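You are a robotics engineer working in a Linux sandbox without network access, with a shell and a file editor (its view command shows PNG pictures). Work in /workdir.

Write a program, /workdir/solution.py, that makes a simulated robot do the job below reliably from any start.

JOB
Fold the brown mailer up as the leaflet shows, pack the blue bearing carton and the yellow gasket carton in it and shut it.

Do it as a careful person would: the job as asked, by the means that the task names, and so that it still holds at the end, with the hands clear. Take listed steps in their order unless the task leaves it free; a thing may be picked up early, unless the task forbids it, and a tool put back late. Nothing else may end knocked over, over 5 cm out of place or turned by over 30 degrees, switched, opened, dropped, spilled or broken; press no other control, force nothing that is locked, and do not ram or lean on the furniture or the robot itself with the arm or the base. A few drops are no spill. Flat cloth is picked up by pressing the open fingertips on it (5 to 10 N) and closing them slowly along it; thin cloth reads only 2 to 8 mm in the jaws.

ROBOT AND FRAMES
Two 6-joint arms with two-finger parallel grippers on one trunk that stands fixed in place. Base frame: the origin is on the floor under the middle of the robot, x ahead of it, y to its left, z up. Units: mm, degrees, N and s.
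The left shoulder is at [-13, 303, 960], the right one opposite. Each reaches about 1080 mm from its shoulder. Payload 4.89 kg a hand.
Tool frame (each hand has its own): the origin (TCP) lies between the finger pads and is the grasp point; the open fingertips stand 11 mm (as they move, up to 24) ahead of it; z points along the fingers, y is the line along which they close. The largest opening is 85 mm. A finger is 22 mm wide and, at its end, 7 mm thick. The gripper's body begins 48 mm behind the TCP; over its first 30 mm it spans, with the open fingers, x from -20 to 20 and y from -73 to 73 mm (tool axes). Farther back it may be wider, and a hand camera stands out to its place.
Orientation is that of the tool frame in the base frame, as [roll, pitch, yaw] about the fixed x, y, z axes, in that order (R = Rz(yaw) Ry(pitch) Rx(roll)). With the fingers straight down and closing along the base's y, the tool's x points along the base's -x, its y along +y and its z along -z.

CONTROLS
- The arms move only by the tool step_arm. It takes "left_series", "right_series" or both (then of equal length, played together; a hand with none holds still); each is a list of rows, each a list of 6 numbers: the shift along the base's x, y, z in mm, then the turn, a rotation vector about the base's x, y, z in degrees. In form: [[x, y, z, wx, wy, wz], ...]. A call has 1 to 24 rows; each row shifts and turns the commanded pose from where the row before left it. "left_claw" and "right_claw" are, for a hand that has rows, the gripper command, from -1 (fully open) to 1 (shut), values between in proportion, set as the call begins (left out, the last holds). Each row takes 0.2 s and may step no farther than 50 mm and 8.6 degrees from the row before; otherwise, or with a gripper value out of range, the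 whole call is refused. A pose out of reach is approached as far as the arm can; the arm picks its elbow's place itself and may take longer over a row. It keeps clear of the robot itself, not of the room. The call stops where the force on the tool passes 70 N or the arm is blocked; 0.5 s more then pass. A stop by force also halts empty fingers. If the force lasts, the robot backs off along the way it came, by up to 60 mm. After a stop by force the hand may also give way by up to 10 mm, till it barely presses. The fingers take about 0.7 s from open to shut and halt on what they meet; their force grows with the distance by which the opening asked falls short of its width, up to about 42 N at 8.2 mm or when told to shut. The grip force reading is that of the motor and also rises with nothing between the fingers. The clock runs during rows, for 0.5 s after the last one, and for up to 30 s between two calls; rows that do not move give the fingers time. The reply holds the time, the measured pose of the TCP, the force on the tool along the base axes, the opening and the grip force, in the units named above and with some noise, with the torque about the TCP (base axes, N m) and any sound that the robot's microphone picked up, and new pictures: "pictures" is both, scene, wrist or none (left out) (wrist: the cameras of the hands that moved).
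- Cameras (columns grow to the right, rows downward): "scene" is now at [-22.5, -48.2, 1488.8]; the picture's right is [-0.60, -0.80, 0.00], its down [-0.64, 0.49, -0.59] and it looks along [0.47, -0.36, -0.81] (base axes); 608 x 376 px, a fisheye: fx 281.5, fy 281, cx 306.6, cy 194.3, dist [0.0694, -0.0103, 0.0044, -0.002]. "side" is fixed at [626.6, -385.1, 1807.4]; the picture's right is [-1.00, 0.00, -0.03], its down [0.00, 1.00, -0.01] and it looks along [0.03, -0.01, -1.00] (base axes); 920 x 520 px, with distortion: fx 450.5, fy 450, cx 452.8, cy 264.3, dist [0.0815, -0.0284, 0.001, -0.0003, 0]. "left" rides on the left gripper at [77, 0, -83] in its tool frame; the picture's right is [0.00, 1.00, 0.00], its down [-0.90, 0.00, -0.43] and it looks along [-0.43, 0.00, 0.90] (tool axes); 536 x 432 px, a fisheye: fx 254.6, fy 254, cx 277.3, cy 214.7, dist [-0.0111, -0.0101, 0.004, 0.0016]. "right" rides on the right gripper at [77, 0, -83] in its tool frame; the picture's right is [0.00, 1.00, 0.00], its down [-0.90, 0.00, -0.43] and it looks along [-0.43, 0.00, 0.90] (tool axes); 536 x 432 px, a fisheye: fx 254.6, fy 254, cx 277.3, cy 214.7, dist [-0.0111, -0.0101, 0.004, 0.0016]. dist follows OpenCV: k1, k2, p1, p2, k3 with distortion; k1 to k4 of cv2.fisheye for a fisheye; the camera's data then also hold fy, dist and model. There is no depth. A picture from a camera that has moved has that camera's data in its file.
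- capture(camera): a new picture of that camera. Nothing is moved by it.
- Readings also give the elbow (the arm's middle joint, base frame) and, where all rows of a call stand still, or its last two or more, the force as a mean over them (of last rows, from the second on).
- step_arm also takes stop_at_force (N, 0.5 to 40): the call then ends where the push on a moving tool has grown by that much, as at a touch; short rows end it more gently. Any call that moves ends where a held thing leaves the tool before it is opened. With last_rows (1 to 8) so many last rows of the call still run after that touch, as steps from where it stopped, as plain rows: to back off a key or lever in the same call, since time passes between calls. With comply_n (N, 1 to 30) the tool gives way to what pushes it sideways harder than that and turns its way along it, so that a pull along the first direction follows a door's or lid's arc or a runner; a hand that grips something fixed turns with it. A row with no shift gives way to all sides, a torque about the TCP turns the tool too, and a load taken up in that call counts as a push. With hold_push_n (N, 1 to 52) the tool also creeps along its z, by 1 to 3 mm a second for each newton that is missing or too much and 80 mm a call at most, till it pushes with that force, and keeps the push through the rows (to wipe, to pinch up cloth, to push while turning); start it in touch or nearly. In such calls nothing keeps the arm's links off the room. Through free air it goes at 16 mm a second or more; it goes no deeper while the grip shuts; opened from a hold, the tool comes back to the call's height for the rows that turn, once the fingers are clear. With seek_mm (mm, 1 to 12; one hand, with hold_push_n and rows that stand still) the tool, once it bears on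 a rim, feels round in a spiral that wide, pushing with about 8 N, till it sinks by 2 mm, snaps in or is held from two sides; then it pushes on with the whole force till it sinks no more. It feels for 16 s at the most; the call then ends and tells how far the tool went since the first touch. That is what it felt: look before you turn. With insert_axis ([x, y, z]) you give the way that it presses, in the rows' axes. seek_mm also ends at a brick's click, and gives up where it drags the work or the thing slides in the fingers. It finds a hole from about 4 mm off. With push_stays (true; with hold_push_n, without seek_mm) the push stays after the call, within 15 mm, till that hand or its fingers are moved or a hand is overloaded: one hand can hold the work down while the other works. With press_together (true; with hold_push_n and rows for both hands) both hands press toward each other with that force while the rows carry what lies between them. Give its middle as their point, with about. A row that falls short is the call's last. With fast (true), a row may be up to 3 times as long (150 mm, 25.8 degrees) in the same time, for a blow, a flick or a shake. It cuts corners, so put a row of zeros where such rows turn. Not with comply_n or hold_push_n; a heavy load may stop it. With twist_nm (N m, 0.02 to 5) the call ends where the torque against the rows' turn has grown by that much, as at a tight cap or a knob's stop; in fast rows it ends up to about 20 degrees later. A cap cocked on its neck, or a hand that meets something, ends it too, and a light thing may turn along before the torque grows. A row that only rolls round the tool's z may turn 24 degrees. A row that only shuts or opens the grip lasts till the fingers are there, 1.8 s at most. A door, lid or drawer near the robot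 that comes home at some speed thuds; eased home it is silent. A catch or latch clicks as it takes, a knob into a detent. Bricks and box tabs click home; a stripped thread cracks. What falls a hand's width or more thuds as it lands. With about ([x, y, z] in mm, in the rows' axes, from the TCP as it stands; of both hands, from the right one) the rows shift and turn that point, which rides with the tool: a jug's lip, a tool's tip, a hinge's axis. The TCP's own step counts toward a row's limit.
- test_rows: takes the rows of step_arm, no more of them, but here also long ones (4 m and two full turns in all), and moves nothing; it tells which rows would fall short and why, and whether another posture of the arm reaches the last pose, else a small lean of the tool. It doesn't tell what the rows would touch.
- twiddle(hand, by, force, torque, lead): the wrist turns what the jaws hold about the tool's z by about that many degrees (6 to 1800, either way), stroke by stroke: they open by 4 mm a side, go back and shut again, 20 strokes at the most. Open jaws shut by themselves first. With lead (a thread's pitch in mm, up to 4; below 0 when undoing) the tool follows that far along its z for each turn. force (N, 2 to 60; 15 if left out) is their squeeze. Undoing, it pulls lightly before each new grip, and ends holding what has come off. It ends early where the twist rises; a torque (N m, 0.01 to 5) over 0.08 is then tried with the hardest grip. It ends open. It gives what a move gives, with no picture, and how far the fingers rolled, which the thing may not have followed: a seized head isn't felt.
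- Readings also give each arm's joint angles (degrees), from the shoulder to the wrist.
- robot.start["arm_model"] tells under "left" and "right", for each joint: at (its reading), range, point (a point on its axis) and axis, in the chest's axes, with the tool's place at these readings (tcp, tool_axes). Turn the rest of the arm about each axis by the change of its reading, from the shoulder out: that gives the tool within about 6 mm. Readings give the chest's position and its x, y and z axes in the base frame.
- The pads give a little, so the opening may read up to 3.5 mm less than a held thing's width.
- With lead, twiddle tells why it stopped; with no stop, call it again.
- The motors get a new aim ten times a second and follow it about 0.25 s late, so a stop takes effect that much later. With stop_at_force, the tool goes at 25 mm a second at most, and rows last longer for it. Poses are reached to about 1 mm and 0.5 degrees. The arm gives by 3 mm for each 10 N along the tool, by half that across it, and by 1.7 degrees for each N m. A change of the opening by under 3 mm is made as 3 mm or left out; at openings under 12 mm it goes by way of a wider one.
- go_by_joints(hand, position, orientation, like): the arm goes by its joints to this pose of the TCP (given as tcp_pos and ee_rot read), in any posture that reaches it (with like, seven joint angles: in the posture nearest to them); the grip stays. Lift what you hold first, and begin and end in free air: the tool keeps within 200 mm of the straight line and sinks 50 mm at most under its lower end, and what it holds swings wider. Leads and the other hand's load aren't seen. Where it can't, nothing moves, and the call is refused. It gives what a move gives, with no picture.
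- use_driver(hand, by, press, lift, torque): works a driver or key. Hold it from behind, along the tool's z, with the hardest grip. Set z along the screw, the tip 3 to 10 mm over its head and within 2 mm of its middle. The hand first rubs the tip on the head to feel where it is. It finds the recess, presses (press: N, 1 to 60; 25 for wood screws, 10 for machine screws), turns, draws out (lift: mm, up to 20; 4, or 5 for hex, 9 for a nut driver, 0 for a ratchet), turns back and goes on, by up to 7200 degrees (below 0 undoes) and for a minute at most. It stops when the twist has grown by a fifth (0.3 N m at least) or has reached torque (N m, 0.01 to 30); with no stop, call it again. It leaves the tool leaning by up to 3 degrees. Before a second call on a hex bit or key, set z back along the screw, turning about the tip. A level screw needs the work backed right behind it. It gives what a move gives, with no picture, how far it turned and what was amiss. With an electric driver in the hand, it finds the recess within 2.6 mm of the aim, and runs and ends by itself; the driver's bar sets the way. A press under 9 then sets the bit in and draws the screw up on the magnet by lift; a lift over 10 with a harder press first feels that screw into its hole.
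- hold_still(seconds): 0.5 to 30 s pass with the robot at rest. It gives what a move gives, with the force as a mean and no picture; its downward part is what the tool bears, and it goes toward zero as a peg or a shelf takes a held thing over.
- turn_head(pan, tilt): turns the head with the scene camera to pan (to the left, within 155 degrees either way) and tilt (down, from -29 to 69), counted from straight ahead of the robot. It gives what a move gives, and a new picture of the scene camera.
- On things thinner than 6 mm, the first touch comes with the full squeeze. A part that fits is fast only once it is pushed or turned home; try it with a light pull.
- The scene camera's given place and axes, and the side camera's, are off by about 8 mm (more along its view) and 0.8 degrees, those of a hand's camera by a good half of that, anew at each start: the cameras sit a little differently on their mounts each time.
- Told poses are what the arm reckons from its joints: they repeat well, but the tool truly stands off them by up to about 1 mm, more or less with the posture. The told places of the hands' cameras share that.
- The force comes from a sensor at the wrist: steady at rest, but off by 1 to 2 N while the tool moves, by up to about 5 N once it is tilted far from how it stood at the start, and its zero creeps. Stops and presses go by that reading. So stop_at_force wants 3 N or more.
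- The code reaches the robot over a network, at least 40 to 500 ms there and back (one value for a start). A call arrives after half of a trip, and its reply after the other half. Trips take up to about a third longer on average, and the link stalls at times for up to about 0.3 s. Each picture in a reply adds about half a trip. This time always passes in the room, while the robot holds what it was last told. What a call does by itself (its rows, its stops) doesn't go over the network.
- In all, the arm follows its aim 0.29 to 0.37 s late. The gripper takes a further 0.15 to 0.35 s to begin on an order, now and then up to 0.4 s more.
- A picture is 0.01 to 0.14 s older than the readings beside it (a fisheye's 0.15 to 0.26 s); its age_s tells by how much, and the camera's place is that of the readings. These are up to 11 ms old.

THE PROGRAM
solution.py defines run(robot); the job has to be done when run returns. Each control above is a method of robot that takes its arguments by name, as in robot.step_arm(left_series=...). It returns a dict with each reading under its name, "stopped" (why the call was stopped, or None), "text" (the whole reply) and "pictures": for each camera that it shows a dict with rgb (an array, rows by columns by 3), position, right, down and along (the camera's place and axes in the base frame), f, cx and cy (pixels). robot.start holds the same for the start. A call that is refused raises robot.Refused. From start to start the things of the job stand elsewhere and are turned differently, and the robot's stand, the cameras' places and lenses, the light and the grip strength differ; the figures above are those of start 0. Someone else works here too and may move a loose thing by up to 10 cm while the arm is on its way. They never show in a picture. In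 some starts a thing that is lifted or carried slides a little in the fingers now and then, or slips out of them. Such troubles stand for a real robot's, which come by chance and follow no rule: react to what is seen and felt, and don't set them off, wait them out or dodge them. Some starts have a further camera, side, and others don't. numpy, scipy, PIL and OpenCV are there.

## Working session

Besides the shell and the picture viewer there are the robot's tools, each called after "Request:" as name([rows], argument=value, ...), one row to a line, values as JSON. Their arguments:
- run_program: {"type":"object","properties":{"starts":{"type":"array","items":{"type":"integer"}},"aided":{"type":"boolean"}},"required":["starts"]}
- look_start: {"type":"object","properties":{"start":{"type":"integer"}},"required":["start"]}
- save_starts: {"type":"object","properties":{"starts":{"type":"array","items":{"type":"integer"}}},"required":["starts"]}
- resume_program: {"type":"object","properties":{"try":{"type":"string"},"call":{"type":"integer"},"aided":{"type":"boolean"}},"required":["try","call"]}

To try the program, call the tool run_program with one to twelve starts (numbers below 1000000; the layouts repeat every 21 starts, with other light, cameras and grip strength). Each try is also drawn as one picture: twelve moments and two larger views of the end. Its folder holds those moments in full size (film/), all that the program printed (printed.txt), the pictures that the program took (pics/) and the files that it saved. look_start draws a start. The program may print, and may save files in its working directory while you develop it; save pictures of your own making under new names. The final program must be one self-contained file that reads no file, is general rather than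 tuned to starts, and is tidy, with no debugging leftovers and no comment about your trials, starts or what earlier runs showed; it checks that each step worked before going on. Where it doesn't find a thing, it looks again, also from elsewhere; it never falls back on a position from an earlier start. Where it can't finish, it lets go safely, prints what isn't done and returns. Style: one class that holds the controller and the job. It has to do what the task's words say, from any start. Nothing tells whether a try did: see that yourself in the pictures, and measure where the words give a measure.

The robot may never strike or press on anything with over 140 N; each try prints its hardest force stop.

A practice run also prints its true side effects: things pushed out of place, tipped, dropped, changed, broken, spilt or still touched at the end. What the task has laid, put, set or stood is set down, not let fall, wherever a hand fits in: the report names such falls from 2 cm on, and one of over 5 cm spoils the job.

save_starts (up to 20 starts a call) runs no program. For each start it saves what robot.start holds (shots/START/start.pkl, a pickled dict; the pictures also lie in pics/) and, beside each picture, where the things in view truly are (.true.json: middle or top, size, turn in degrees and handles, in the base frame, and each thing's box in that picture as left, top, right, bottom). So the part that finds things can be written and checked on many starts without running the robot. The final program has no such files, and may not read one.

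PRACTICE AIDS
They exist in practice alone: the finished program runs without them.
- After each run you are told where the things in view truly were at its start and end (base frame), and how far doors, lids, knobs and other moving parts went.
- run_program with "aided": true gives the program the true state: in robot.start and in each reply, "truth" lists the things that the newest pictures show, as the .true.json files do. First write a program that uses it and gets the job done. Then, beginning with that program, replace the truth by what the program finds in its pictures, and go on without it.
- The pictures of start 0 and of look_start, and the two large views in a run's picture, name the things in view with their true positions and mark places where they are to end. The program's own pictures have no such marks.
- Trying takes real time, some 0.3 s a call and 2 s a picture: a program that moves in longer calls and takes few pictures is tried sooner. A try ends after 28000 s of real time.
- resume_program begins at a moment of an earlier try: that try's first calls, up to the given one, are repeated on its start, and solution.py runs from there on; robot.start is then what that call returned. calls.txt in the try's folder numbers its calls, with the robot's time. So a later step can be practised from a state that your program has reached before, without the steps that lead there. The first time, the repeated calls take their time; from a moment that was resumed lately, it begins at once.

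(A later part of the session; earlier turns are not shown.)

```bash
cd /workdir; cat src/a_head.py src/b_motion.py
```

```text
"""Fold a roll-end mailer from its flat blank, pack two cartons in it and shut it."""
import contextlib
import itertools
import re

import cv2
import numpy as np
from scipy.spatial.transform import Rotation

# The mailer, in mm. Its frame: origin under the middle of the base, x to its right wall, y to the lid.
SKIN = 1.4          # half the board's thickness; the creases lie in mid-board
HALF_X, HALF_Y = 93.2, 56.5
WALL = 62.8         # height of the front and back walls
SIDE, RIM = 63.1, 6.7   # height of an outer side wall, width of the top of the double wall
EAR_X, WING_X = 89.8, 81.9
LID_Y, TUCK_Y = 119.3, 229.1   # the creases of the lid and its tuck flap on the flat blank

X, Y, Z = np.eye(3)


def mirrored(points):
    return points + [(-x, y) for x, y in points[::-1]]


# The blank's panels as they lie flat: the panel that each hangs on, a point of that crease, the way
# from the crease into the panel, and its outline.
PANELS = {
    "base": (None, (0, 0), (0, 1), mirrored([(HALF_X, -HALF_Y), (HALF_X, HALF_Y)])),
    "front": ("base", (0, -HALF_Y), (0, -1), mirrored([(90, -HALF_Y), (90, -120), (10.5, -120), (7.5, -112.5), (1, -109.5)])[::-1]),
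    "back": ("base", (0, HALF_Y), (0, 1), mirrored([(90, HALF_Y), (90, 119.3)])),
    "lid": ("back", (0, 119.3), (0, 1), mirrored([(82, 119.3), (82, 229.1)])),
    "tuck": ("lid", (0, 229.1), (0, 1), mirrored([(77, 229.1), (77, 265), (75.5, 272.5), (71, 279.5), (64.5, 284), (57, 285.5)])),
}
for s, hand in ((-1, "left"), (1, "right")):
    ear = [(EAR_X, 59.5), (140, 59.5), (142, 62), (142, 101), (117, 115.5), (EAR_X, 117.3)]
    for name, (parent, x, outline) in {
        "outer": ("base", HALF_X, [(HALF_X, -57.5), (156.3, -57.5), (156.3, 57.5), (HALF_X, 57.5)]),
        "top": (hand + " outer", 156.3, [(156.3, -53.5), (163, -53.5), (163, 53.5), (156.3, 53.5)]),
        "inner": (hand + " top", 163, [(163, -53.5), (223, -50.5), (223, -39), (225.7, -37), (225.7, -21), (223, -19),
                                       (223, 19), (225.7, 21), (225.7, 37), (223, 39), (223, 50.5), (163, 53.5)]),
        "back ear": ("back", EAR_X, ear),
        "front ear": ("front", EAR_X, [(x, -y) for x, y in ear[::-1]]),
        "wing": ("lid", WING_X, [(WING_X, 121), (90, 123), (104, 130), (116.5, 140.5), (135.5, 168), (135.5, 202), (WING_X, 223)]),
    }.items():
        PANELS[f"{hand} {name}"] = (parent, (s * x, 0), (s, 0), [(s * x, y) for x, y in outline][::s])

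# The things of the job as sets of prisms: outline and height.
SIZES = {"blue": (52, 52, 18), "yellow": (75, 50, 20)}
SOLIDS = {name: {"base": (mirrored([(x / 2, -y / 2), (x / 2, y / 2)]), z)} for name, (x, y, z) in SIZES.items()}
SOLIDS["mailer"] = {name: (panel[3], 2 * SKIN) for name, panel in PANELS.items()}

LEFT, RIGHT = "left", "right"
SIDES = {-1: LEFT, 1: RIGHT}
ARM_BASES = {LEFT: np.array([60, 420, 960]), RIGHT: np.array([60, -420, 960])}
CAMERA = np.array([77, 0, -83])     # a hand camera's place in the tool's frame
SIGHT = 9                           # a line of sight at this angle to the fingers passes well clear of them
MOUNT = [f"mount {k}" for k in range(6)]    # how far a camera sits off its told pose: mm, then degrees

OVER_LEFT, OVER_RIGHT = (-1, 48, 21), (1, 36, 28)   # pinches on the front wall: side, x, lean to that side
TUCK = 115                          # the tuck flap's angle as it enters the mailer
TUCK_LEAN = 26                      # the angle between the lid and the fingers that hold its corner with the tuck flap

# The map of the table top: x and y of its cells.
CELL = 4
MAP = np.stack(np.meshgrid(np.arange(300, 1400, CELL), np.arange(-1200, 600, CELL)), -1)


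def cos(angle):
    return np.cos(np.radians(angle))


def sin(angle):
    return np.sin(np.radians(angle))


def wrap(angle, period=360):
    return (angle + period / 2) % period - period / 2


def unit(vector):
    return np.asarray(vector, float) / np.linalg.norm(vector)


def turned(axis, angle):
    return Rotation.from_rotvec(unit(axis) * np.radians(angle)).as_matrix()


def tool(along, camera):
    """Tool axes with the fingers pointing `along` and the hand camera on the side `camera`."""
    z = unit(along)
    x = unit(np.asarray(camera, float) - np.dot(camera, z) * z)
    return np.column_stack([x, np.cross(z, x), z])


def downward(bearing, lean=0):
    """Fingers down, the hand camera toward that bearing and the hand leaning to that side."""
    toward = np.array([cos(bearing), sin(bearing), 0])
    return tool(-cos(lean) * Z - sin(lean) * toward, toward)


def bearing_of(axes):
    """The side on which the hand camera is."""
    return np.degrees(np.arctan2(axes[1, 0], axes[0, 0]))


def reach(opening):
    """How far the fingertips stand ahead of the TCP."""
    return np.interp(opening, [0, 10, 30, 42, 52, 65, 75, 85], [23.5, 23.7, 22.8, 21.6, 19.8, 17, 14.1, 10.7])


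def folded(angles):
    """For each panel, the turn and shift that take it from the flat blank to its place at these crease angles."""
    places = {None: (np.eye(3), np.zeros(3))}
    for name, (parent, crease, inward, _) in PANELS.items():
        turn, pivot = turned((inward[1], -inward[0], 0), angles.get(name, 0)), np.array([*crease, SKIN])
        axes, shift = places[parent]
        places[name] = axes @ turn, shift + axes @ (pivot - turn @ pivot)
    return places


def placed(thing, known):
    """The turns and shifts that put a thing's prisms in the base frame."""
    frame, origin = turned(Z, known["yaw"]), np.array([known["x"], known["y"], known["z"]])
    places = [folded(known)["base"]] if thing in SIZES else list(folded(known).values())[1:]
    return np.array([frame @ axes for axes, _ in places]), np.array([frame @ shift + origin for _, shift in places])


def rims(thing):
    """Points along the rims of a thing's prisms, as rows: prism, point, direction, -1 below or 1 on top."""
    rows = []
    for index, (outline, height) in enumerate(SOLIDS[thing].values()):
        corners = np.array(outline, float)
        for start, end in zip(corners, np.roll(corners, -1, 0)):
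            length = np.linalg.norm(end - start)
            for k in np.arange(2.5, length - 2, 1.5 if thing in SIZES else 4) / length:
                point, along = start + k * (end - start), (end - start) / length
                rows += [(index, *point, 0, *along, 0, -1), (index, *point, height, *along, 0, 1)]
    return np.array(rows)


def eye(view, known):
    """The place and axes of a picture's camera, corrected for the way that it sits on its mount."""
    offset = np.array([known[f"{view['hand']} {name}"] for name in MOUNT])
    axes = np.column_stack([view["right"], view["down"], view["along"]])
    return view["position"] + axes @ offset[:3], axes @ Rotation.from_rotvec(offset[3:], degrees=True).as_matrix()


def project(view, known, points):
    """Where points appear in a fisheye picture."""
    place, axes = eye(view, known)
    rays = (points - place) @ axes
    off_axis = np.linalg.norm(rays[..., :2], axis=-1, keepdims=True) + 1e-9
    angle = np.arctan2(off_axis, rays[..., 2:])
    angle = angle * np.polyval([*view["dist"][::-1], 1], angle ** 2)
    return rays[..., :2] / off_axis * angle * [view["f"], view["fy"]] + [view["cx"], view["cy"]]


def sample(image, pixels):
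    return cv2.remap(image.astype(np.float32), pixels.astype(np.float32), None, cv2.INTER_LINEAR)


def on_plane(place, points, height):
    """x and y at which the lines of sight from `place` to the points meet a level plane."""
    rays = points - place
    return place[:2] + rays[..., :2] * (height - place[2]) / np.minimum(rays[..., 2:], -1)


def silhouette(thing, known, place, corner, cell, shape):
    """The cells of the table's plane that a thing hides from an eye at `place`."""
    mask = np.zeros(shape, np.uint8)
    for (outline, height), axes, shift in zip(SOLIDS[thing].values(), *placed(thing, known)):
        low, high = [(on_plane(place, np.c_[outline, np.full(len(outline), z)] @ axes.T + shift, known["z"]) - corner) / cell
                     for z in (0, height)]
        for face in [low, high, *np.stack([low, np.roll(low, 1, 0), np.roll(high, 1, 0), high], 1)]:
            cv2.fillPoly(mask, [np.round(np.clip(face, -1e4, 1e4) * 16).astype(np.int32)], 1, shift=4)
    return mask


class Unfinished(Exception):
    """A step could not be done."""


class Slipped(Unfinished):
    """A carton has left the fingers."""


class MailerPacker:
    """The right hand holds and turns the mailer at the table's edge, the left hand folds it."""

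    def __init__(self, robot):
        self.robot = robot
        self.reading = robot.start
        self.aim = {hand: self.measured(hand) for hand in (LEFT, RIGHT)}
        self.top = None         # height of the table
        self.edge = None        # x of its front edge
        self.ends = None        # y of its right and left ends
        self.cartons = {}       # where each was last seen
        self.held = None        # the hand that holds one
        self.pinch = None       # how the right hand holds the front wall: from which side, how far out, at what lean
        self.origin = None      # the mailer's frame
        self.yaw = None
        self.fold = {}          # its creases' angles
        self.clicks = 0
        self.mounts = {f"{hand} {name}": 0.0 for hand in self.aim for name in MOUNT}
        self.calibrated = False
        self.green, self.light = {}, {}     # the table's tint and brightness in each camera
        self.rims = {thing: rims(thing) for thing in SOLIDS}

    # ------------------------------------------------------------------ motion

    def measured(self, hand):
        axes = Rotation.from_euler("xyz", self.reading[hand + "_ee_rot"], degrees=True).as_matrix()
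        return np.array(self.reading[hand + "_tcp_pos"], float), axes

    def rows(self, hand, way, mm, deg, rest):
        """Rows that lead the hand through the poses of `way`, with the pose after each row."""
        place, axes = self.aim[hand]
        rows, poses = [], []
        for goal, goal_axes in way:
            shift = goal - place
            turn = Rotation.from_matrix(goal_axes @ axes.T).as_rotvec(degrees=True)
            count = int(max(1, np.ceil(np.linalg.norm(shift) / mm), np.ceil(np.linalg.norm(turn) / deg)))
            for k in np.arange(1, count + 1) / count:
                rows.append([float(v) for v in np.r_[shift, turn] / count])
                poses.append((place + k * shift, Rotation.from_rotvec(k * turn, degrees=True).as_matrix() @ axes))
            place, axes = goal, goal_axes
        return rows + [[0.0] * 6] * rest, poses + poses[-1:] * rest

    def commanded(self, hand):
        """The pose that the arm is being held to: where it stands, less what it has given to the load."""
        place, axes = self.measured(hand)
        load = np.asarray(self.reading[hand + "_force"]) @ axes
        return place - axes @ (load * [0.15, 0.15, 0.3]) * (np.linalg.norm(load) > 6), axes

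    def move(self, hand, way, opening=None, mm=45, deg=8, rest=0, laden=False, **options):
        """Lead a hand through poses of its TCP. Tells why it was stopped, or None."""
        rows, poses = self.rows(hand, way or [self.aim[hand]], mm, deg, rest)
        if opening is not None:
            options[hand + "_claw"] = float(np.clip(1 - opening / 42.5, -1, 1))
        while rows:
            self.reading = self.robot.step_arm(**{hand + "_series": rows[:24]}, **options)
            self.clicks += str(self.reading.get("heard")).count("click")
            stopped = self.reading["stopped"]
            if stopped:
                self.aim = {either: self.commanded(either) for either in self.aim}
                if laden or "left the tool" not in stopped:
                    return stopped
                # Board that slides off a finger halts the arm as if a load had been lost.
                done = min(int(re.search(r"row (\d+)", stopped).group(1)), len(poses) - 1)
                rows, poses = self.rows(hand, poses[done:], mm, deg, 0)
                continue
            short = [text for key, text in self.reading.items() if "out of reach" in key]
            if short:
                self.aim[hand] = self.measured(hand)
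                raise Unfinished(f"the {hand} hand fell short: {short[0]}")
            self.aim[hand] = poses[:24][-1]
            rows, poses = rows[24:], poses[24:]
        if way and opening is None:
            self.check_aim(hand)
        return None

    def check_aim(self, hand):
        """Presses and stops shift the commanded pose; an unloaded hand shows where it is."""
        place, axes = self.measured(hand)
        unloaded = np.linalg.norm(self.reading[hand + "_force"]) < 6 and np.linalg.norm(self.reading[hand + "_wrist_torque"]) < 0.5
        if unloaded and np.linalg.norm(place - self.aim[hand][0]) > 2:
            self.aim[hand] = place, axes

    def back_off(self, hand, distance, **options):
        self.move(hand, [self.backed(self.aim[hand], distance)], **options)

    def grip(self, hand, opening):
        """Set the jaws and tell the opening that they reached."""
        self.move(hand, [], opening, rest=4)
        return self.reading[hand + "_opening"]

    def shifted(self, pose, shift):
        """That pose, moved along the mailer's axes."""
        return pose[0] + turned(Z, self.yaw) @ np.asarray(shift, float), pose[1]

    @staticmethod
    def backed(pose, distance):
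        """That pose, drawn back along the fingers."""
        return pose[0] - distance * pose[1][:, 2], pose[1]

    def swing(self, hand, place, bearing, lean=0):
        """Poses to downward(bearing, lean) at `place`; the camera never passes the bearing where the wrist's roll ends."""
        start, axes = self.aim[hand]
        upright = Rotation.align_vectors([-Z], [axes[:, 2]])[0].as_matrix() @ axes
        now = self.unwound(hand, start, bearing_of(upright))
        goal = self.unwound(hand, place, bearing)
        slant = Rotation.from_matrix(axes @ upright.T).as_rotvec()
        return [(start + k * (np.asarray(place, float) - start),
                 Rotation.from_rotvec((1 - k) * slant).as_matrix() @ downward(now + k * (goal - now), k * lean))
                for k in (1 / 3, 2 / 3, 1)]

    @staticmethod
    def homeward(hand, place):
        """The bearing from `place` to the arm's own base."""
        x, y = ARM_BASES[hand][:2] - place[:2]
        return np.degrees(np.arctan2(y, x)) % 360

    def unwound(self, hand, place, bearing):
        """That bearing, counted within half a turn of the homeward one."""
        return self.homeward(hand, place) + wrap(bearing - self.homeward(hand, place))

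    @staticmethod
    def stretch(hand, pose):
        """How far the wrist is from the arm's base in that pose; the arm is nearly straight at 910."""
        return np.linalg.norm(pose[0] - 242 * pose[1][:, 2] - ARM_BASES[hand])

    def rise(self, hand, height):
        """Lift a hand that is below that height, drawing it in as far as the arm needs."""
        place, axes = self.aim[hand]
        if place[2] < height - 5:
            place = np.array([*place[:2], height])
            while self.stretch(hand, (place, axes)) > 895:
                place = place + 5 * unit((ARM_BASES[hand] - place) * [1, 1, 0])
            self.move(hand, [(place, axes)])

    def park(self, hand):
        """Lift a hand and take it to its own side, out of the other's way."""
        rest = np.array([self.edge - 40, 330 if hand == LEFT else -540, self.top + 300])
        if np.linalg.norm(self.aim[hand][0] - rest) > 20:
            self.rise(hand, self.top + 260)
            self.move(hand, self.swing(hand, rest, 180))

    # ------------------------------------------------- poses in the mailer's frame

    def tips(self, point, axes, opening=0, panel="base"):
        """The TCP's pose that puts the middle between the fingertips at that point, which folds with the panel."""
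        turn, shift = folded(self.fold)[panel]
        frame = turned(Z, self.yaw)
        axes = frame @ turn @ axes
        return self.origin + frame @ (turn @ np.asarray(point, float) + shift) - reach(opening) * axes[:, 2], axes

    def touching(self, point, normal, axes):
        """The pose in which the shut fingertips' nearest corner lies on a panel at that mid-board point."""
        normal = np.asarray(normal, float)
        corner = np.clip(normal @ axes[:, :2] / 0.15, -1, 1) * [11, 7]
        return self.tips(np.asarray(point, float) + SKIN * normal + axes[:, :2] @ corner, axes)

    def on_lid_flap(self, crease, flat, angle, radius, axes, opening):
        """The pose in which the finger on the lid's inner side bears on the outside of a wing or the tuck flap."""
        normal = sin(angle) * flat - cos(angle) * Z
        point = np.asarray(crease, float) + radius * (cos(angle) * flat + sin(angle) * Z) + SKIN * (normal + Z)
        corner = np.clip(normal @ axes[:, :2] / 0.15, -1, 1) * [11, 3.75]
        finger = np.sign(axes[2, 1]) * (opening / 2 + 3.75)
        return self.tips(point + axes[:, :2] @ corner - finger * axes[:, 1], axes, opening, "lid")
```

```bash
cd /workdir; cat src/c_vision.py; rm tmp/r_*.png
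```

```text
    # ------------------------------------------------------------------- seeing

    def classify(self, view):
        """Add masks of what a picture shows, judged by each pixel's tint against the table's."""
        level = np.log(cv2.GaussianBlur(view["rgb"].astype(np.float32), (0, 0), 0.7) + 4)
        tint = np.stack([level[..., 0] - level[..., 1], level[..., 2] - level[..., 1]], -1)
        lit = level[..., 1] > np.log(60)
        bins = np.linspace(-0.5, 0.5, 101)
        counts = cv2.GaussianBlur(np.histogram2d(*tint[lit].T, [bins, bins])[0], (0, 0), 1.5)
        peaks = np.argwhere((counts == cv2.dilate(counts, np.ones((9, 9)))) & (counts > 0.08 * counts.max()))
        greenest = bins[min(peaks, key=sum)] + 0.005
        green = self.green.setdefault(view["hand"], greenest)
        near = lit & (np.linalg.norm(tint - green, axis=-1) < 0.05)
        if near.sum() > 5000:
            green = np.median(tint[near], 0)
            self.light[view["hand"]] = np.median(level[..., 1][near])
        red, blue = np.moveaxis(tint - green, -1, 0)
        bright = level[..., 1] - self.light.get(view["hand"], np.log(130))
        view["table"] = (np.hypot(red, blue) < 0.075) & (bright > -1)
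        view["mailer"] = (red - blue > 0.24) & (red > 0.1) & (red < 0.6) & (blue < -0.03) & (blue > -0.38) & (bright > -0.9)
        view["blue"] = (blue > 0.36) & (red < 0.1) & (bright > -1.4)
        view["yellow"] = (blue < -0.42) & (red > 0.12) & (red < 0.55) & (bright > -1)
        shown = (bright > -0.5) | view["table"] | view["mailer"] | view["blue"] | view["yellow"]
        view["open"] = cv2.morphologyEx(shown.astype(np.uint8), cv2.MORPH_CLOSE, np.ones((3, 3))) > 0     # not behind the gripper
        return view

    def look(self, hand, target, distance, bearing=180, lean=10):
        """Aim a hand's camera at a point, from the side of that bearing, and take a picture."""
        toward = np.array([cos(bearing), sin(bearing), 0])
        for lean in np.arange(lean, 55, 3):
            axes = downward(bearing, lean - SIGHT)
            place = target + distance * (cos(lean) * Z + sin(lean) * toward) - axes @ CAMERA
            if self.stretch(hand, (place, axes)) < 885:
                break
        self.rise(hand, min(place[2], (self.top or place[2]) + 210))
        self.move(hand, self.swing(hand, place, bearing, lean - SIGHT), rest=2)
        return self.picture(hand)

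    def picture(self, hand):
        return self.classify({**self.robot.capture(camera=hand)["pictures"][hand], "hand": hand})

    def mapped(self, views, mask, height):
        """A mask of the pictures laid on the map: 1 where it holds, -1 where it doesn't, 0 where nothing was seen."""
        points = np.dstack([MAP, np.full(MAP.shape[:2], height)])
        votes = sum(sample(2.0 * view[mask] - view["open"], project(view, self.mounts, points)) for view in views)
        return np.clip(votes, -1, 1)

    def search(self, views, thing, known, yaws, span):
        """The place, within `span` of the one believed, and the yaw at which a thing's silhouette fits best."""
        votes = self.mapped(views, thing, known["z"])
        half = 20 if thing in SIZES else 85
        middle = np.array([known["x"], known["y"]])
        within = np.linalg.norm(MAP - middle, axis=-1) < span
        best = -np.inf, known
        for yaw in yaws:
            inside = silhouette(thing, {**known, "yaw": yaw}, eye(views[0], self.mounts)[0], middle - half * CELL, CELL, (2 * half + 1,) * 2)
            pattern = 2.0 * inside - cv2.dilate(inside, np.ones((7, 7)))
            scores = np.where(within, cv2.filter2D(votes, -1, pattern, borderType=cv2.BORDER_CONSTANT), -np.inf)
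            score = scores.max() / np.abs(pattern).sum()
            if score > best[0]:
                x, y = MAP[np.unravel_index(scores.argmax(), scores.shape)]
                best = score, {**known, "x": float(x), "y": float(y), "yaw": float(yaw)}
        return best

    def edges(self, view, thing, known, span):
        """Match the rim points on a thing's silhouette to edges in a picture, up to `span` pixels away.

        Gives the matched rows of rims(), their edges' pixels and normals, and how many points were in view.
        """
        rows = self.rims[thing]
        axes, shifts = (part[rows[:, 0].astype(int)] for part in placed(thing, known))
        points, along = (np.einsum("nij,nj->ni", axes, part) for part in (rows[:, 1:4], rows[:, 4:7]))
        points, place = points + shifts, eye(view, known)[0]
        side, face, sight = np.cross(along, axes[..., 2]), axes[..., 2] * rows[:, 7:], place - points
        outward = np.cross(along, sight)
        outward *= np.sign((outward * (side + face)).sum(1, keepdims=True)) / np.linalg.norm(outward, axis=1, keepdims=True)
        bounding = (side * sight).sum(1) * (face * sight).sum(1) < 0
        corner = np.array([known["x"], known["y"]]) - 500
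        hidden = silhouette(thing, known, place, corner, 1, (1000, 1000))
        for gap in (2.5, 5, 8):
            bounding &= sample(hidden, on_plane(place, points + gap * outward, known["z"])[None] - corner)[0] == 0
        rows, points, outward, along = (part[bounding] for part in (rows, points, outward, along))
        pixels = project(view, known, points)
        normals = (project(view, known, points + along) - pixels)[:, ::-1] * [1, -1]
        normals *= np.sign((normals * (project(view, known, points + outward) - pixels)).sum(1, keepdims=True))
        normals /= np.linalg.norm(normals, axis=1, keepdims=True) + 1e-9

        def profile(image, steps):
            return sample(image, pixels[:, None] + steps[..., None] * normals[:, None])

        steps = np.arange(-span - 3, span + 3.1, 0.5)
        inside, clear = profile(view[thing], steps) > 0.5, profile(view["open"], steps) > 0.9
        leaving = inside[:, 2:-10] & inside[:, 5:-7] & ~inside[:, 6:-6] & ~inside[:, 9:-3] & clear[:, 9:-3] & clear[:, 12:]
        found = steps[6:-6][np.where(leaving, np.abs(steps[6:-6]), np.inf).argmin(1)]
        colours = profile(view["rgb"], found[:, None] + np.linspace(-2.5, 2.5, 11))
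        contrast = colours[:, :1] - colours[:, -1:]
        share = ((colours - colours[:, -1:]) * contrast).sum(2) / ((contrast ** 2).sum(2) + 1e-6)
        found = found - 2.75 + 0.5 * np.clip(share, 0, 1).sum(1)
        matched = leaving.any(1)
        in_view = (profile(view["open"], np.arange(-5.0, 6)) > 0.9).all(1) | matched
        return rows[matched], (pixels + found[:, None] * normals)[matched], normals[matched], in_view.sum()

    def fit(self, views, thing, known, spread, spans=(16, 10, 6, 4, 3, 3)):
        """Adjust the values named in `spread`, each uncertain by that much, till a thing's silhouette lies on the edges seen.

        Gives all values, and the share of the silhouette in view that then lies on an edge.
        """
        def misfit(steps):
            values = {**known, **{name: known[name] + step * spread[name] for name, step in zip(spread, steps)}}
            axes, shifts = placed(thing, values)
            errors = []
            for view, (rows, pixels, normals, _) in zip(views, matches):
                prism = rows[:, 0].astype(int)
                points = np.einsum("nij,nj->ni", axes[prism], rows[:, 1:4]) + shifts[prism]
                errors.append(((project(view, values, points) - pixels) * normals).sum(1))
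            return np.concatenate(errors), values

        known = values = {**dict.fromkeys(PANELS, 0), **self.mounts, **known}
        steps, identity = np.zeros(len(spread)), np.eye(len(spread))
        for span in spans:
            matches = [self.edges(view, thing, values, span) for view in views]
            errors = misfit(steps)[0]
            slopes = np.column_stack([(misfit(steps + 0.01 * row)[0] - errors) / 0.01 for row in identity])
            change = np.zeros(len(spread))
            for scale in (span / 2, span / 4, span / 4):
                weighted = slopes.T / (1 + ((errors + slopes @ change) / scale) ** 2) ** 2 / (1 + scale ** 2)
                change = -np.linalg.solve(weighted @ slopes + identity, weighted @ errors + steps)
            steps = steps + change
            errors, values = misfit(steps)
        return values, (np.abs(errors) < 1.5).sum() / max(sum(match[3] for match in matches), 60)

    def believed(self):
        return {"x": self.origin[0], "y": self.origin[1], "z": self.top, "yaw": self.yaw, **self.fold}

    def adopt(self, known, loose=()):
        self.origin = np.array([known["x"], known["y"], self.top])
        self.yaw += wrap(known["yaw"] - self.yaw)
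        self.fold.update({crease: known[crease] for crease in loose})

    def recognise(self, view, loose=()):
        """Update the mailer's place and the angles of the `loose` creases from a picture. Tells whether that worked."""
        spread = {"x": 8, "y": 8, "z": 0.7 if self.calibrated else 6, "yaw": 3, **dict.fromkeys(loose, 8)}
        known, share = self.fit([view], "mailer", self.believed(), spread)
        if share < 0.8:
            start = self.search([view], "mailer", self.believed(), self.yaw + np.arange(-180, 180, 6), 200)[1]
            known, share = max((known, share), self.fit([view], "mailer", start, spread), key=lambda result: result[1])
        if share >= self.ENOUGH:
            self.adopt(known, loose)
        return share >= self.ENOUGH

    def locate(self, hand, bearing=180, loose=(), distance=330, lean=12, ahead=30):
        """Look at the mailer, at a point that far toward its lid, from up to three places."""
        target = self.origin + turned(Z, self.yaw) @ (0, ahead, 0)
        for farther, aside in ((0, 0), (50, 20), (100, -20)):
            view = self.look(hand, target, distance + farther, bearing + aside, lean)
            if self.recognise(view, loose):
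                return view
        raise Unfinished("the mailer is not seen in the shape that it should have")

    def survey(self):
        """Find the table and the flat blank from high above."""
        self.rise(LEFT, 1100)
        self.rise(RIGHT, 1100)
        for x, y, distance in ((800, -260, 470), (900, -150, 520), (850, -380, 520)):
            views = [self.look(SIDES[side], np.array([x, y - side * 260, 750]), distance, lean=20) for side in SIDES]
            starts = [self.search(views, "mailer", {"x": x, "y": y, "z": z, "yaw": 0}, range(-180, 180, 8), 550) for z in range(630, 880, 40)]
            score, known = max(starts, key=lambda result: result[0])
            if score > 0.45:
                break
        else:
            raise Unfinished("the mailer's blank is not seen")
        known = self.fit(views, "mailer", known, {"x": 20, "y": 20, "yaw": 10, "z": 30})[0]
        self.top, self.yaw = known["z"], 0
        self.adopt(known)
        green = (self.mapped(views, "table", self.top) > 0).astype(np.uint8)
        cells = MAP[cv2.morphologyEx(green, cv2.MORPH_OPEN, np.ones((9, 9))) > 0]
        self.edge = np.percentile(cells[:, 0], 0.5)
        self.ends = np.percentile(cells[cells[:, 0] < self.edge + 300, 1], [0.3, 99.7])
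        for view in views:
            self.notice_cartons(view)

    def measure_edge(self, views):
        """Find the table's front edge near the mailer, in pictures from cameras that don't see the table's front face."""
        found = []
        across, along = self.edge + np.arange(-40, 40, 0.5), self.origin[1] + np.arange(-400, 400, 5)
        points = np.dstack([*np.meshgrid(across, along), np.full((len(along), len(across)), self.top)])
        for view in views:
            pixels = project(view, self.mounts, points)
            table, clear = sample(view["table"], pixels) > 0.5, sample(view["open"] & ~view["mailer"], pixels) > 0.5
            good = clear.all(1) & table[:, -10:].all(1) & ~table[:, :10].any(1)
            if view["position"][0] > self.edge - 25:
                found += list(across[(~table[good]).sum(1)])
        if len(found) >= 15:
            self.edge = np.median(found)

    def calibrate(self):
        """Find how both hand cameras sit on their mounts, from views of the flat blank from several sides."""
        for _ in range(3):
            views = []
            for hand, bearings in ((LEFT, (75, 145, 215)), (RIGHT, (255, 190, 115))):
                views += [self.look(hand, self.middle(), 330, bearing, 18) for bearing in bearings]
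                if hand == LEFT:
                    self.park(LEFT)
            spread = {"x": 10, "y": 10, "yaw": 2, "z": 0.3, **dict(zip(self.mounts, ([5] * 3 + [0.5] * 3) * 2))}
            known, share = self.fit(views, "mailer", {**self.believed(), **dict.fromkeys(self.mounts, 0)}, spread, (20, 14, 10, 6, 4, 3, 3))
            if share > 0.85:
                self.mounts, self.calibrated = {name: known[name] for name in self.mounts}, True
                self.adopt(known)
                return self.measure_edge(views)
            self.locate(RIGHT, distance=420)
        raise Unfinished("the hand cameras' pictures of the blank don't agree")

    def spot(self, view, thing):
        """Roughly where a picture shows a carton on the table, or None."""
        on_table = (MAP[..., 0] > self.edge) & (MAP[..., 0] < self.edge + 600) & (MAP[..., 1] > self.ends[0]) & (MAP[..., 1] < self.ends[1])
        seen = (self.mapped([view], thing, self.top + SIZES[thing][2] / 2) > 0) & on_table
        blobs = cv2.morphologyEx(seen.astype(np.uint8), cv2.MORPH_CLOSE, np.ones((9, 9)))
        _, _, stats, middles = cv2.connectedComponentsWithStats(blobs)
        areas = stats[:, cv2.CC_STAT_AREA] * CELL ** 2
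        areas[(areas > 12000) | (np.arange(len(areas)) == 0)] = 0
        return MAP[0, 0] + CELL * middles[areas.argmax()] if areas.max() > 1000 else None

    def notice_cartons(self, view):
        for thing in SIZES:
            place = self.spot(view, thing)
            if place is not None:
                self.cartons[thing] = place

    def fit_carton(self, view, thing, place, height):
        """The exact pose of a carton that a picture shows near `place`, its bottom at that height; or None."""
        known = {"x": place[0], "y": place[1], "z": height, "yaw": 0, **self.mounts}
        ring = [(place[0] + 75 * cos(angle), place[1] + 75 * sin(angle), height + 10) for angle in range(0, 360, 20)]
        near = cv2.fillPoly(np.zeros(view[thing].shape, np.uint8), [project(view, known, np.array(ring)).astype(np.int32)], 1)
        coloured = cv2.findNonZero(cv2.morphologyEx(near * view[thing], cv2.MORPH_OPEN, np.ones((2, 2))))
        if coloured is None:
            return None
        whole = {**view, thing: cv2.fillConvexPoly(near * 0, cv2.convexHull(coloured), 1) > 0}
        known = self.search([whole], thing, known, range(0, 180, 6), 50)[1]
        known, share = self.fit([whole], thing, known, {"x": 5, "y": 5, "z": 1.5 if self.calibrated else 6, "yaw": 8}, (8, 6, 4, 3, 3))
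        return known if share > 0.55 else None

    def find_carton(self, hand, thing):
        """The exact pose of a carton on the table: looks where it was last seen, then over the table."""
        side = 1 if hand == LEFT else -1
        sweep = [(self.edge + x, y) for x, y in ((150, 300 * side - 280), (300, 380 * side - 280), (150, 120 * side - 280))]
        for place, distance in [(self.cartons.get(thing), 300)] * (thing in self.cartons) + [(place, 430) for place in sweep]:
            for _ in range(2):
                view = self.look(hand, np.array([*place, self.top]), distance, self.homeward(hand, place))
                aimed, place = place, self.spot(view, thing)
                if place is None:
                    break
                known = self.fit_carton(view, thing, place, self.top) if distance <= 300 and np.linalg.norm(place - aimed) < 70 else None
                if known:
                    self.cartons[thing] = np.array([known["x"], known["y"]])
                    return known
                distance = 280
        raise Unfinished(f"the {thing} carton is not seen")
```

```bash
cd /workdir; sed -n 1,300p src/d_job.py
```

```text
    # ------------------------------------------------------ laying the things out

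    def touch_table(self):
        """Feel the table's height with the left fingertips."""
        x, y = self.free_spot(LEFT, (self.edge + 150, 100), [(place, 80) for place in self.cartons.values()])
        self.move(LEFT, self.swing(LEFT, np.array([x, y, self.top + 120]), 180), 0)
        self.move(LEFT, [(np.array([x, y, self.top + 55]), downward(180))])
        for _ in range(3):
            self.move(LEFT, [], rest=12, hold_push_n=8)
            self.aim[LEFT] = self.commanded(LEFT)
            if self.reading["left_force"][2] > 5:
                self.top = self.origin[2] = self.measured(LEFT)[0][2] - 24
                return self.back_off(LEFT, 60)
        raise Unfinished("the table is not felt where it was seen")

    def middle(self):
        """The middle of the flat blank."""
        return self.origin + turned(Z, self.yaw) @ (0, 52, 0)

    def work_place(self, inward=70):
        """Where the mailer is folded: at the table's edge, so that a finger fits under what overhangs, and in reach of both arms."""
        return np.array([self.edge + inward, min(-120, self.ends[1] - 345), self.top])

    def turning_place(self):
        """Where the flat blank's middle lies while it is turned round."""
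        return self.work_place(np.clip(760 - self.edge, 70, 120)) - 50 * Y

    def swept(self):
        """The circles that the blank sweeps while it is turned and folded, widened for a carton's size."""
        return [(self.work_place()[:2], 340), (self.turning_place()[:2], 305)]

    def free_spot(self, hand, near, circles):
        """The place on the table nearest to `near` that a hand reaches upright, off the mailer and these circles."""
        cells = MAP.reshape(-1, 2)
        x, y = cells.T
        good = (x > self.edge + 130) & (x < self.edge + 350) & (y > self.ends[0] + 60) & (y < self.ends[1] - 45)
        good &= np.linalg.norm(cells - ARM_BASES[hand][:2], axis=1) < 890
        cost = np.linalg.norm(cells - near, axis=1)
        for place, radius in [(self.middle()[:2], 285), *circles]:
            cost += 20 * np.maximum(radius + 12 - np.linalg.norm(cells - place, axis=1), 0)
        return cells[good][cost[good].argmin()]

    def in_the_way(self, place):
        """Whether the blank would hit a carton at that place on its way to the table's edge or while it is worked on."""
        outline = self.rims["mailer"][::4, 1:4] @ turned(Z, self.yaw).T + self.origin
        way = outline + np.linspace(0.1, 1, 10)[:, None, None] * (self.turning_place() - self.middle())
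        return (np.linalg.norm(way[..., :2] - place, axis=-1).min() < 60
                or any(np.linalg.norm(place - middle) < radius for middle, radius in self.swept()))

    def drag(self, goal, turn):
        """Press on the blank with open fingertips and take its middle toward `goal`, turning it, as far as one press can.

        Tells whether a press was within reach.
        """
        start, ways = self.middle(), []
        # The fingers give and creep on the board, so they have to lead it.
        shift = 1.08 * (goal - start) + 9 * unit(goal - start + 1e-6 * X)
        turn = np.clip(turn, -130, 130)
        roll = 1.2 * turn + np.clip(turn, -4, 4)
        points = [(126, 0), (-126, 0)] + [(0, 0), (0, 174)] * int(abs(turn) < 3)     # only a small panel turns with them
        for (x, y), facing in itertools.product(points, (1, -1)):
            point = np.array([x, y, 2 * SKIN + reach(85) + 6])
            way, bearing = [], self.unwound(RIGHT, start, self.yaw + 90 - 90 * facing)
            for k in np.linspace(0, 1, 21):
                place = start + k * shift + turned(Z, self.yaw + k * turn) @ (point - 52 * Y)
                axes = downward(bearing + k * roll)
                while way and self.stretch(RIGHT, (place, axes)) > 900:
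                    place = place - X
                twist = abs(bearing + k * roll - self.homeward(RIGHT, place))
                if self.stretch(RIGHT, (place, axes)) > 903 or place[0] < self.edge + 50 or twist > 150:
                    break
                way.append((place, axes))
            ways.append((len(way) - 3 * (x == 0) - twist / 1000, way, point, bearing))
        _, way, point, bearing = max(ways, key=lambda option: option[0])
        if len(way) < 4:
            return False
        self.move(RIGHT, self.swing(RIGHT, way[0][0] + 55 * Z, bearing), 85)
        self.move(RIGHT, way[:1])
        self.move(RIGHT, [], rest=5, hold_push_n=20)
        self.move(RIGHT, way[:0:-2][::-1], mm=12, deg=5.5, rest=1, hold_push_n=20)
        self.aim[RIGHT] = self.commanded(RIGHT)
        self.back_off(RIGHT, 70)
        self.yaw += turn * (len(way) - 1) / 20
        self.origin = way[-1][0] - turned(Z, self.yaw) @ point - 9 * unit(shift)
        return True

    def lay_out(self):
        """Clear the cartons out of the way and slide the blank to the work place, its front wall over the table's edge."""
        moves = dict.fromkeys(SIZES, 0)
        for _ in range(16):
            hindering = [thing for thing in SIZES if moves[thing] < 3 and (thing not in self.cartons or self.in_the_way(self.cartons[thing]))]
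            turn = wrap(-90 - self.yaw)
            overhang = self.edge - (self.origin + turned(Z, self.yaw) @ (-48, -94, 0))[0]     # where the fingertips will be
            if hindering:
                moves[hindering[0]] += 1
                self.set_aside(hindering[0])
            elif abs(turn) > 10 or not 13 < overhang < 40 or abs(self.origin[1] - self.work_place()[1]) > 40:
                self.park(LEFT)
                cramped = abs(turn) > 45 and np.linalg.norm(self.middle() - self.turning_place()) > 50
                if cramped or not self.drag(self.turning_place() if abs(turn) > 130 else self.work_place(66) + 52 * X, turn):
                    self.drag(self.turning_place(), 0)
                self.notice_cartons(self.locate(RIGHT, distance=400, lean=15, ahead=52))
            elif not self.calibrated:
                self.park(RIGHT)
                self.calibrate()
            else:
                return
        raise Unfinished("the blank could not be brought to the table's edge")

    # ------------------------------------------------------------------ folding

    def carry_mailer(self, goal, turn):
        """Slide and turn the mailer by the right hand's pinch."""
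        start, axes = self.aim[RIGHT]
        count = int(max(abs(turn) / 8, np.linalg.norm(goal - self.origin) / 20)) + 2
        way = []
        for k in np.arange(1, count + 1) / count:
            spin = turned(Z, k * turn)
            middle = self.origin + k * (goal - self.origin)
            way.append((middle + spin @ (start - self.origin) + 1.5 * (k < 1) * Z, spin @ axes))
        self.move(RIGHT, way, deg=8.3)
        self.origin, self.yaw = goal, self.yaw + turn

    def front_pinch(self, angle):
        """The pose that pinches the front wall while it stands at that angle, leaning to the mailer's left."""
        up = np.array([0, -cos(angle), sin(angle)])
        side, x, lean = self.pinch
        return self.tips((side * x, -HALF_Y, SKIN) + 38 * up, tool(-side * sin(lean) * X - cos(lean) * up, side * X), 3)

    def bend_front(self, end):
        """Turn the pinched front wall about its crease."""
        turn = end - self.fold["front"]
        crease = self.origin + turned(Z, self.yaw) @ (0, -HALF_Y, SKIN)
        place, axes = self.aim[RIGHT]
        spins = [turned(turned(Z, self.yaw) @ -X, angle) for angle in np.linspace(0, turn, int(abs(turn) // 8) + 2)[1:]]
        self.move(RIGHT, [(crease + spin @ (place - crease), spin @ axes) for spin in spins])
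        self.fold["front"] = end

    def take_front(self, pinch, height):
        """Pinch the front wall with the right hand, coming from that height. Tells whether the jaws hold it."""
        self.pinch, self.fold["front"] = pinch, max(self.fold.get("front", 0), 14)
        pose = self.front_pinch(self.fold["front"])
        clear = self.backed(pose, 48)
        self.move(RIGHT, self.swing(RIGHT, clear[0] + height * Z, self.yaw + 90 - 90 * pinch[0]), 44)
        self.move(RIGHT, [(clear[0] + height / 2 * Z, clear[1]), clear])
        if not self.move(RIGHT, [pose], mm=20) and 1 < self.grip(RIGHT, 0) < 6:
            return True
        self.let_go(RIGHT, 44)
        return False

    def retake_front(self, pinch, height, loose):
        for _ in range(3):
            self.locate(RIGHT, 190, loose, lean=25)
            if self.take_front(pinch, height):
                return
        raise Unfinished("the front wall could not be pinched")

    def raise_front(self):
        for _ in range(3):
            self.lay_out()
            if self.take_front(OVER_LEFT, 170):
                break
            self.fold["front"] = 0
            self.locate(RIGHT, distance=400, ahead=52)
        else:
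            raise Unfinished("the front wall could not be pinched")
        self.bend_front(100)
        self.bend_front(90)
        self.carry_mailer(self.work_place(78), (54 - self.yaw) % 360)
        self.bend_front(47)
        self.let_go(RIGHT)

    def press_down(self, hand, pose, opening, force):
        """Set the fingertips on the board at `pose` and leave them pressing."""
        self.move(hand, [self.backed(pose, 90), self.backed(pose, 5)], opening)
        self.move(hand, [], rest=7, hold_push_n=force, push_stays=True)
        self.aim[hand] = self.commanded(hand)

    def back_sweep(self, angle, radius, pitch):
        """The pose in which the left fingertips bear on the outside of the back wall."""
        point = (-35, HALF_Y + radius * cos(angle), SKIN + radius * sin(angle))
        return self.touching(point, (0, sin(angle), -cos(angle)), tool((0, -cos(pitch), -sin(pitch)), Y - Z))

    def raise_back(self):
        self.move(RIGHT, [self.shifted(self.aim[RIGHT], (0, 30, 45))])
        self.locate(RIGHT, 250, ["front"], 350)
        press = self.tips((0, -27, 2 * SKIN + 3), tool((0, sin(16), -cos(16)), -Y), 85)
        self.move(RIGHT, self.swing(RIGHT, press[0] + 120 * Z, self.yaw - 90), 85)
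        self.press_down(RIGHT, press, 85, 25)
        under = self.shifted(self.back_sweep(0, 55, 22), (0, 0, -140))
        beside = self.shifted(under, (-168, -12, 0))
        self.move(LEFT, self.swing(LEFT, self.shifted(under, (40, 70, 400))[0], self.yaw + 90), 0)
        self.move(LEFT, [self.shifted(under, (-30, 20, 270)), (beside[0] + 230 * Z, beside[1]), beside, under])
        rising = [(0, 55, 22), (15, 55, 22), (30, 55, 24), (45, 55, 28), (60, 55, 35), (75, 55, 42), (90, 55, 48), (105, 55, 52)]
        self.move(LEFT, [self.back_sweep(*step) for step in rising], mm=20)
        self.move(LEFT, [self.back_sweep(*step) for step in rising[:1:-1]], mm=20)
        self.back_off(RIGHT, 118)
        self.fold["back"] = 48
        if not self.take_front(OVER_LEFT, 90):
            self.retake_front(OVER_LEFT, 90, ["front", "back", "lid"])
        self.bend_front(34)
        self.move(LEFT, [self.back_sweep(*step) for step in rising[3:]], mm=20, rest=1)
        self.move(LEFT, [self.back_sweep(*step) for step in [(116, 55, 56), (130, 55, 60), (145, 55, 66)]], mm=20, rest=1)
        for angle in (155, 162, 168, 174):
            self.move(LEFT, [self.back_sweep(angle, 55 - (angle - 155) * 0.3, 74)], mm=6, rest=1)
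        self.move(LEFT, [self.back_sweep(a, 50, min(a / 2 - 5, 70)) for a in range(160, 69, -10)], mm=10)
        self.move(LEFT, [self.shifted(self.back_sweep(60, 50, 28), (20, 70, 20))])
        self.park(LEFT)
        self.bend_front(91)
        self.fold.update({"back": 87, "lid": -6, "tuck": -3, "left back ear": -35, "right back ear": -35})

    def ear_sweep(self, side, end, angle, gap=0):
        """The pose in which the left fingertips bear on the outside of an ear; end is -1 for the front."""
        outward = np.interp(angle, [90, 170], [48, 15])
        endward = np.interp(angle, [-40, 0, 60, 90, 130, 170], [20, 10, 0, -5, -16, -20] if end > 0 else [20, 10, 0, 0, 0, -18])
        radius = np.interp(angle, [40, 90, 130, 165], [40, 30, 30, 40])
        axes = tool((-side * np.tan(np.radians(outward)), -end * np.tan(np.radians(endward)), -1), -Y)
        along = np.array([side * cos(angle), -end * sin(angle), 0])
        normal = np.array([side * sin(angle), end * cos(angle), 0])
        return self.touching((side * EAR_X, end * HALF_Y, 18) + radius * along + gap * normal, normal, axes)

    def fold_ear(self, side, end, start):
        behind = self.shifted(self.ear_sweep(side, end, start), (0, 16 * end, 0))
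        self.move(LEFT, [self.shifted(behind, (side * 65, -25 * end, 70)), self.shifted(behind, (side * 30, 8 * end, 30)), behind], 0)
        self.move(LEFT, [self.ear_sweep(side, end, a) for a in [*np.arange(start, 168, 12), 174 + 2 * end]], mm=12, rest=1)
        self.move(LEFT, [self.ear_sweep(side, end, a) for a in (160, 145, 130, 115, 100, 88, 75)], mm=12)
        self.move(LEFT, [self.shifted(self.aim[LEFT], (side * 50, 0, 70))])

    def straddle(self, side, corner, pitch, opening):
        """The pose with the jaws across a side wall and the inner pad's end at `corner` (outward, up)."""
        outward, up = np.asarray(corner) + opening / 2 * np.array([sin(pitch), -cos(pitch)])
        return self.tips((side * outward, 0, up), tool((-side * cos(pitch), 0, -sin(pitch)), -Y), opening)

    def side_sweep(self, side, angle, radius, pitch):
        """The pose in which the upper finger bears on the inner wall, which has turned by `angle` in all."""
        crease = np.array([HALF_X - RIM * (angle > 180), SKIN + SIDE * (angle >= 90)])
        point = crease + radius * np.array([cos(angle), sin(angle)]) + SKIN * np.array([sin(angle), -cos(angle)])
        by_its_back = np.clip((100 + pitch - angle) / 20, 0, 1)
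        return self.straddle(side, point + 7 * by_its_back * np.array([sin(pitch), -cos(pitch)]), pitch, 55)

    def roll_side(self, side):
        under = self.side_sweep(side, -9, 117, 28)
        self.move(LEFT, [self.shifted(under, (side * 30, 0, 130)), self.shifted(under, (side * 30, 0, 0)), under], 55)
        for steps in ([(5, 117, 28), (20, 117, 28), (32, 115, 28), (45, TUCK, 28)],
                      [(58, 108, 30), (70, 105, 32), (80, 105, 33), (90, 42, 35)],
                      [(105, 42, 40), (120, 42, 45)], [(135, 42, 52), (150, 42, 58)],
                      [(165, 44, 64), (180, 46, 70)], [(190, 42, 76), (200, 44, 82), (212, 50, 90)]):
            self.move(LEFT, [self.side_sweep(side, *step) for step in steps], mm=12, rest=1)
        for opening, height, pitch in ((43, 32, 90), (31, 20, 92), (23, 12, 95)):
            lean = 37 * sin(pitch - 90)
            self.move(LEFT, [self.straddle(side, (HALF_X + 2 - opening + lean, height), pitch, opening)], opening, mm=4)

    def seat_tabs(self, side):
        """Squeeze the double wall shut, lean the hand over it and press its top down with the palm."""
        def leaning(lean, y, height):
            return self.tips((side * EAR_X, y, height), tool((0, sin(lean), -cos(lean)), -Y), 10)

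        self.move(LEFT, [self.straddle(side, (HALF_X - 9, 12), 95, 14)], 14, mm=2, rest=2)
        self.move(LEFT, [self.straddle(side, (HALF_X - 7, 12), 93, 11)], 0, mm=2, rest=4)
        self.grip(LEFT, 14)
        self.move(LEFT, [leaning(0, 0, 16), leaning(20, 14, 24), leaning(42, 28, 30)], mm=8, deg=5)
        self.grip(LEFT, 10)
        self.move(LEFT, [leaning(42, 28, 10)], mm=2, rest=3)
        self.grip(LEFT, 14)
        self.move(LEFT, [leaning(42, 28, 30), leaning(20, 14, 24), leaning(0, 0, 16)], mm=12)

    def lock_side(self, side):
        self.clicks = 0
        for _ in range(3):
            self.seat_tabs(side)
            if self.clicks:
                break
        self.grip(LEFT, 45)
        self.back_off(LEFT, 85)
        if not self.clicks:
            raise Unfinished("the tabs of a side wall did not click home")
        self.fold.update({f"{SIDES[side]} {name}": 90 for name in ("outer", "top", "inner", "back ear", "front ear")})

    def fold_side(self, side):
        name = SIDES[side]
        outward = self.yaw + 90 - 90 * side
        self.locate(LEFT, outward, ["back", "lid", "tuck", name + " back ear"], 400, 42)
        ready = self.tips((side * 210, 0, 240), tool(-Z, -Y))
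        self.move(LEFT, self.swing(LEFT, ready[0], self.yaw - 90), 0)
        self.fold_ear(side, 1, self.fold[name + " back ear"] - 3)
        self.fold_ear(side, -1, 0)
        self.fold.update({name + " back ear": 90, name + " front ear": 90})
        self.locate(LEFT, outward, ["back", "lid", "tuck"], 400, 42)
        self.move(LEFT, self.swing(LEFT, ready[0], self.yaw - 90))
        self.roll_side(side)
        self.lock_side(side)
        self.park(LEFT)

    def fold_sides(self):
        self.carry_mailer(self.work_place(100), 140 - self.yaw)
        self.fold_side(1)
        self.carry_mailer(self.work_place(100), -45 - self.yaw)
        self.let_go(RIGHT)
        self.retake_front(OVER_RIGHT, 60, ["lid", "tuck"])
        self.fold_side(-1)
```

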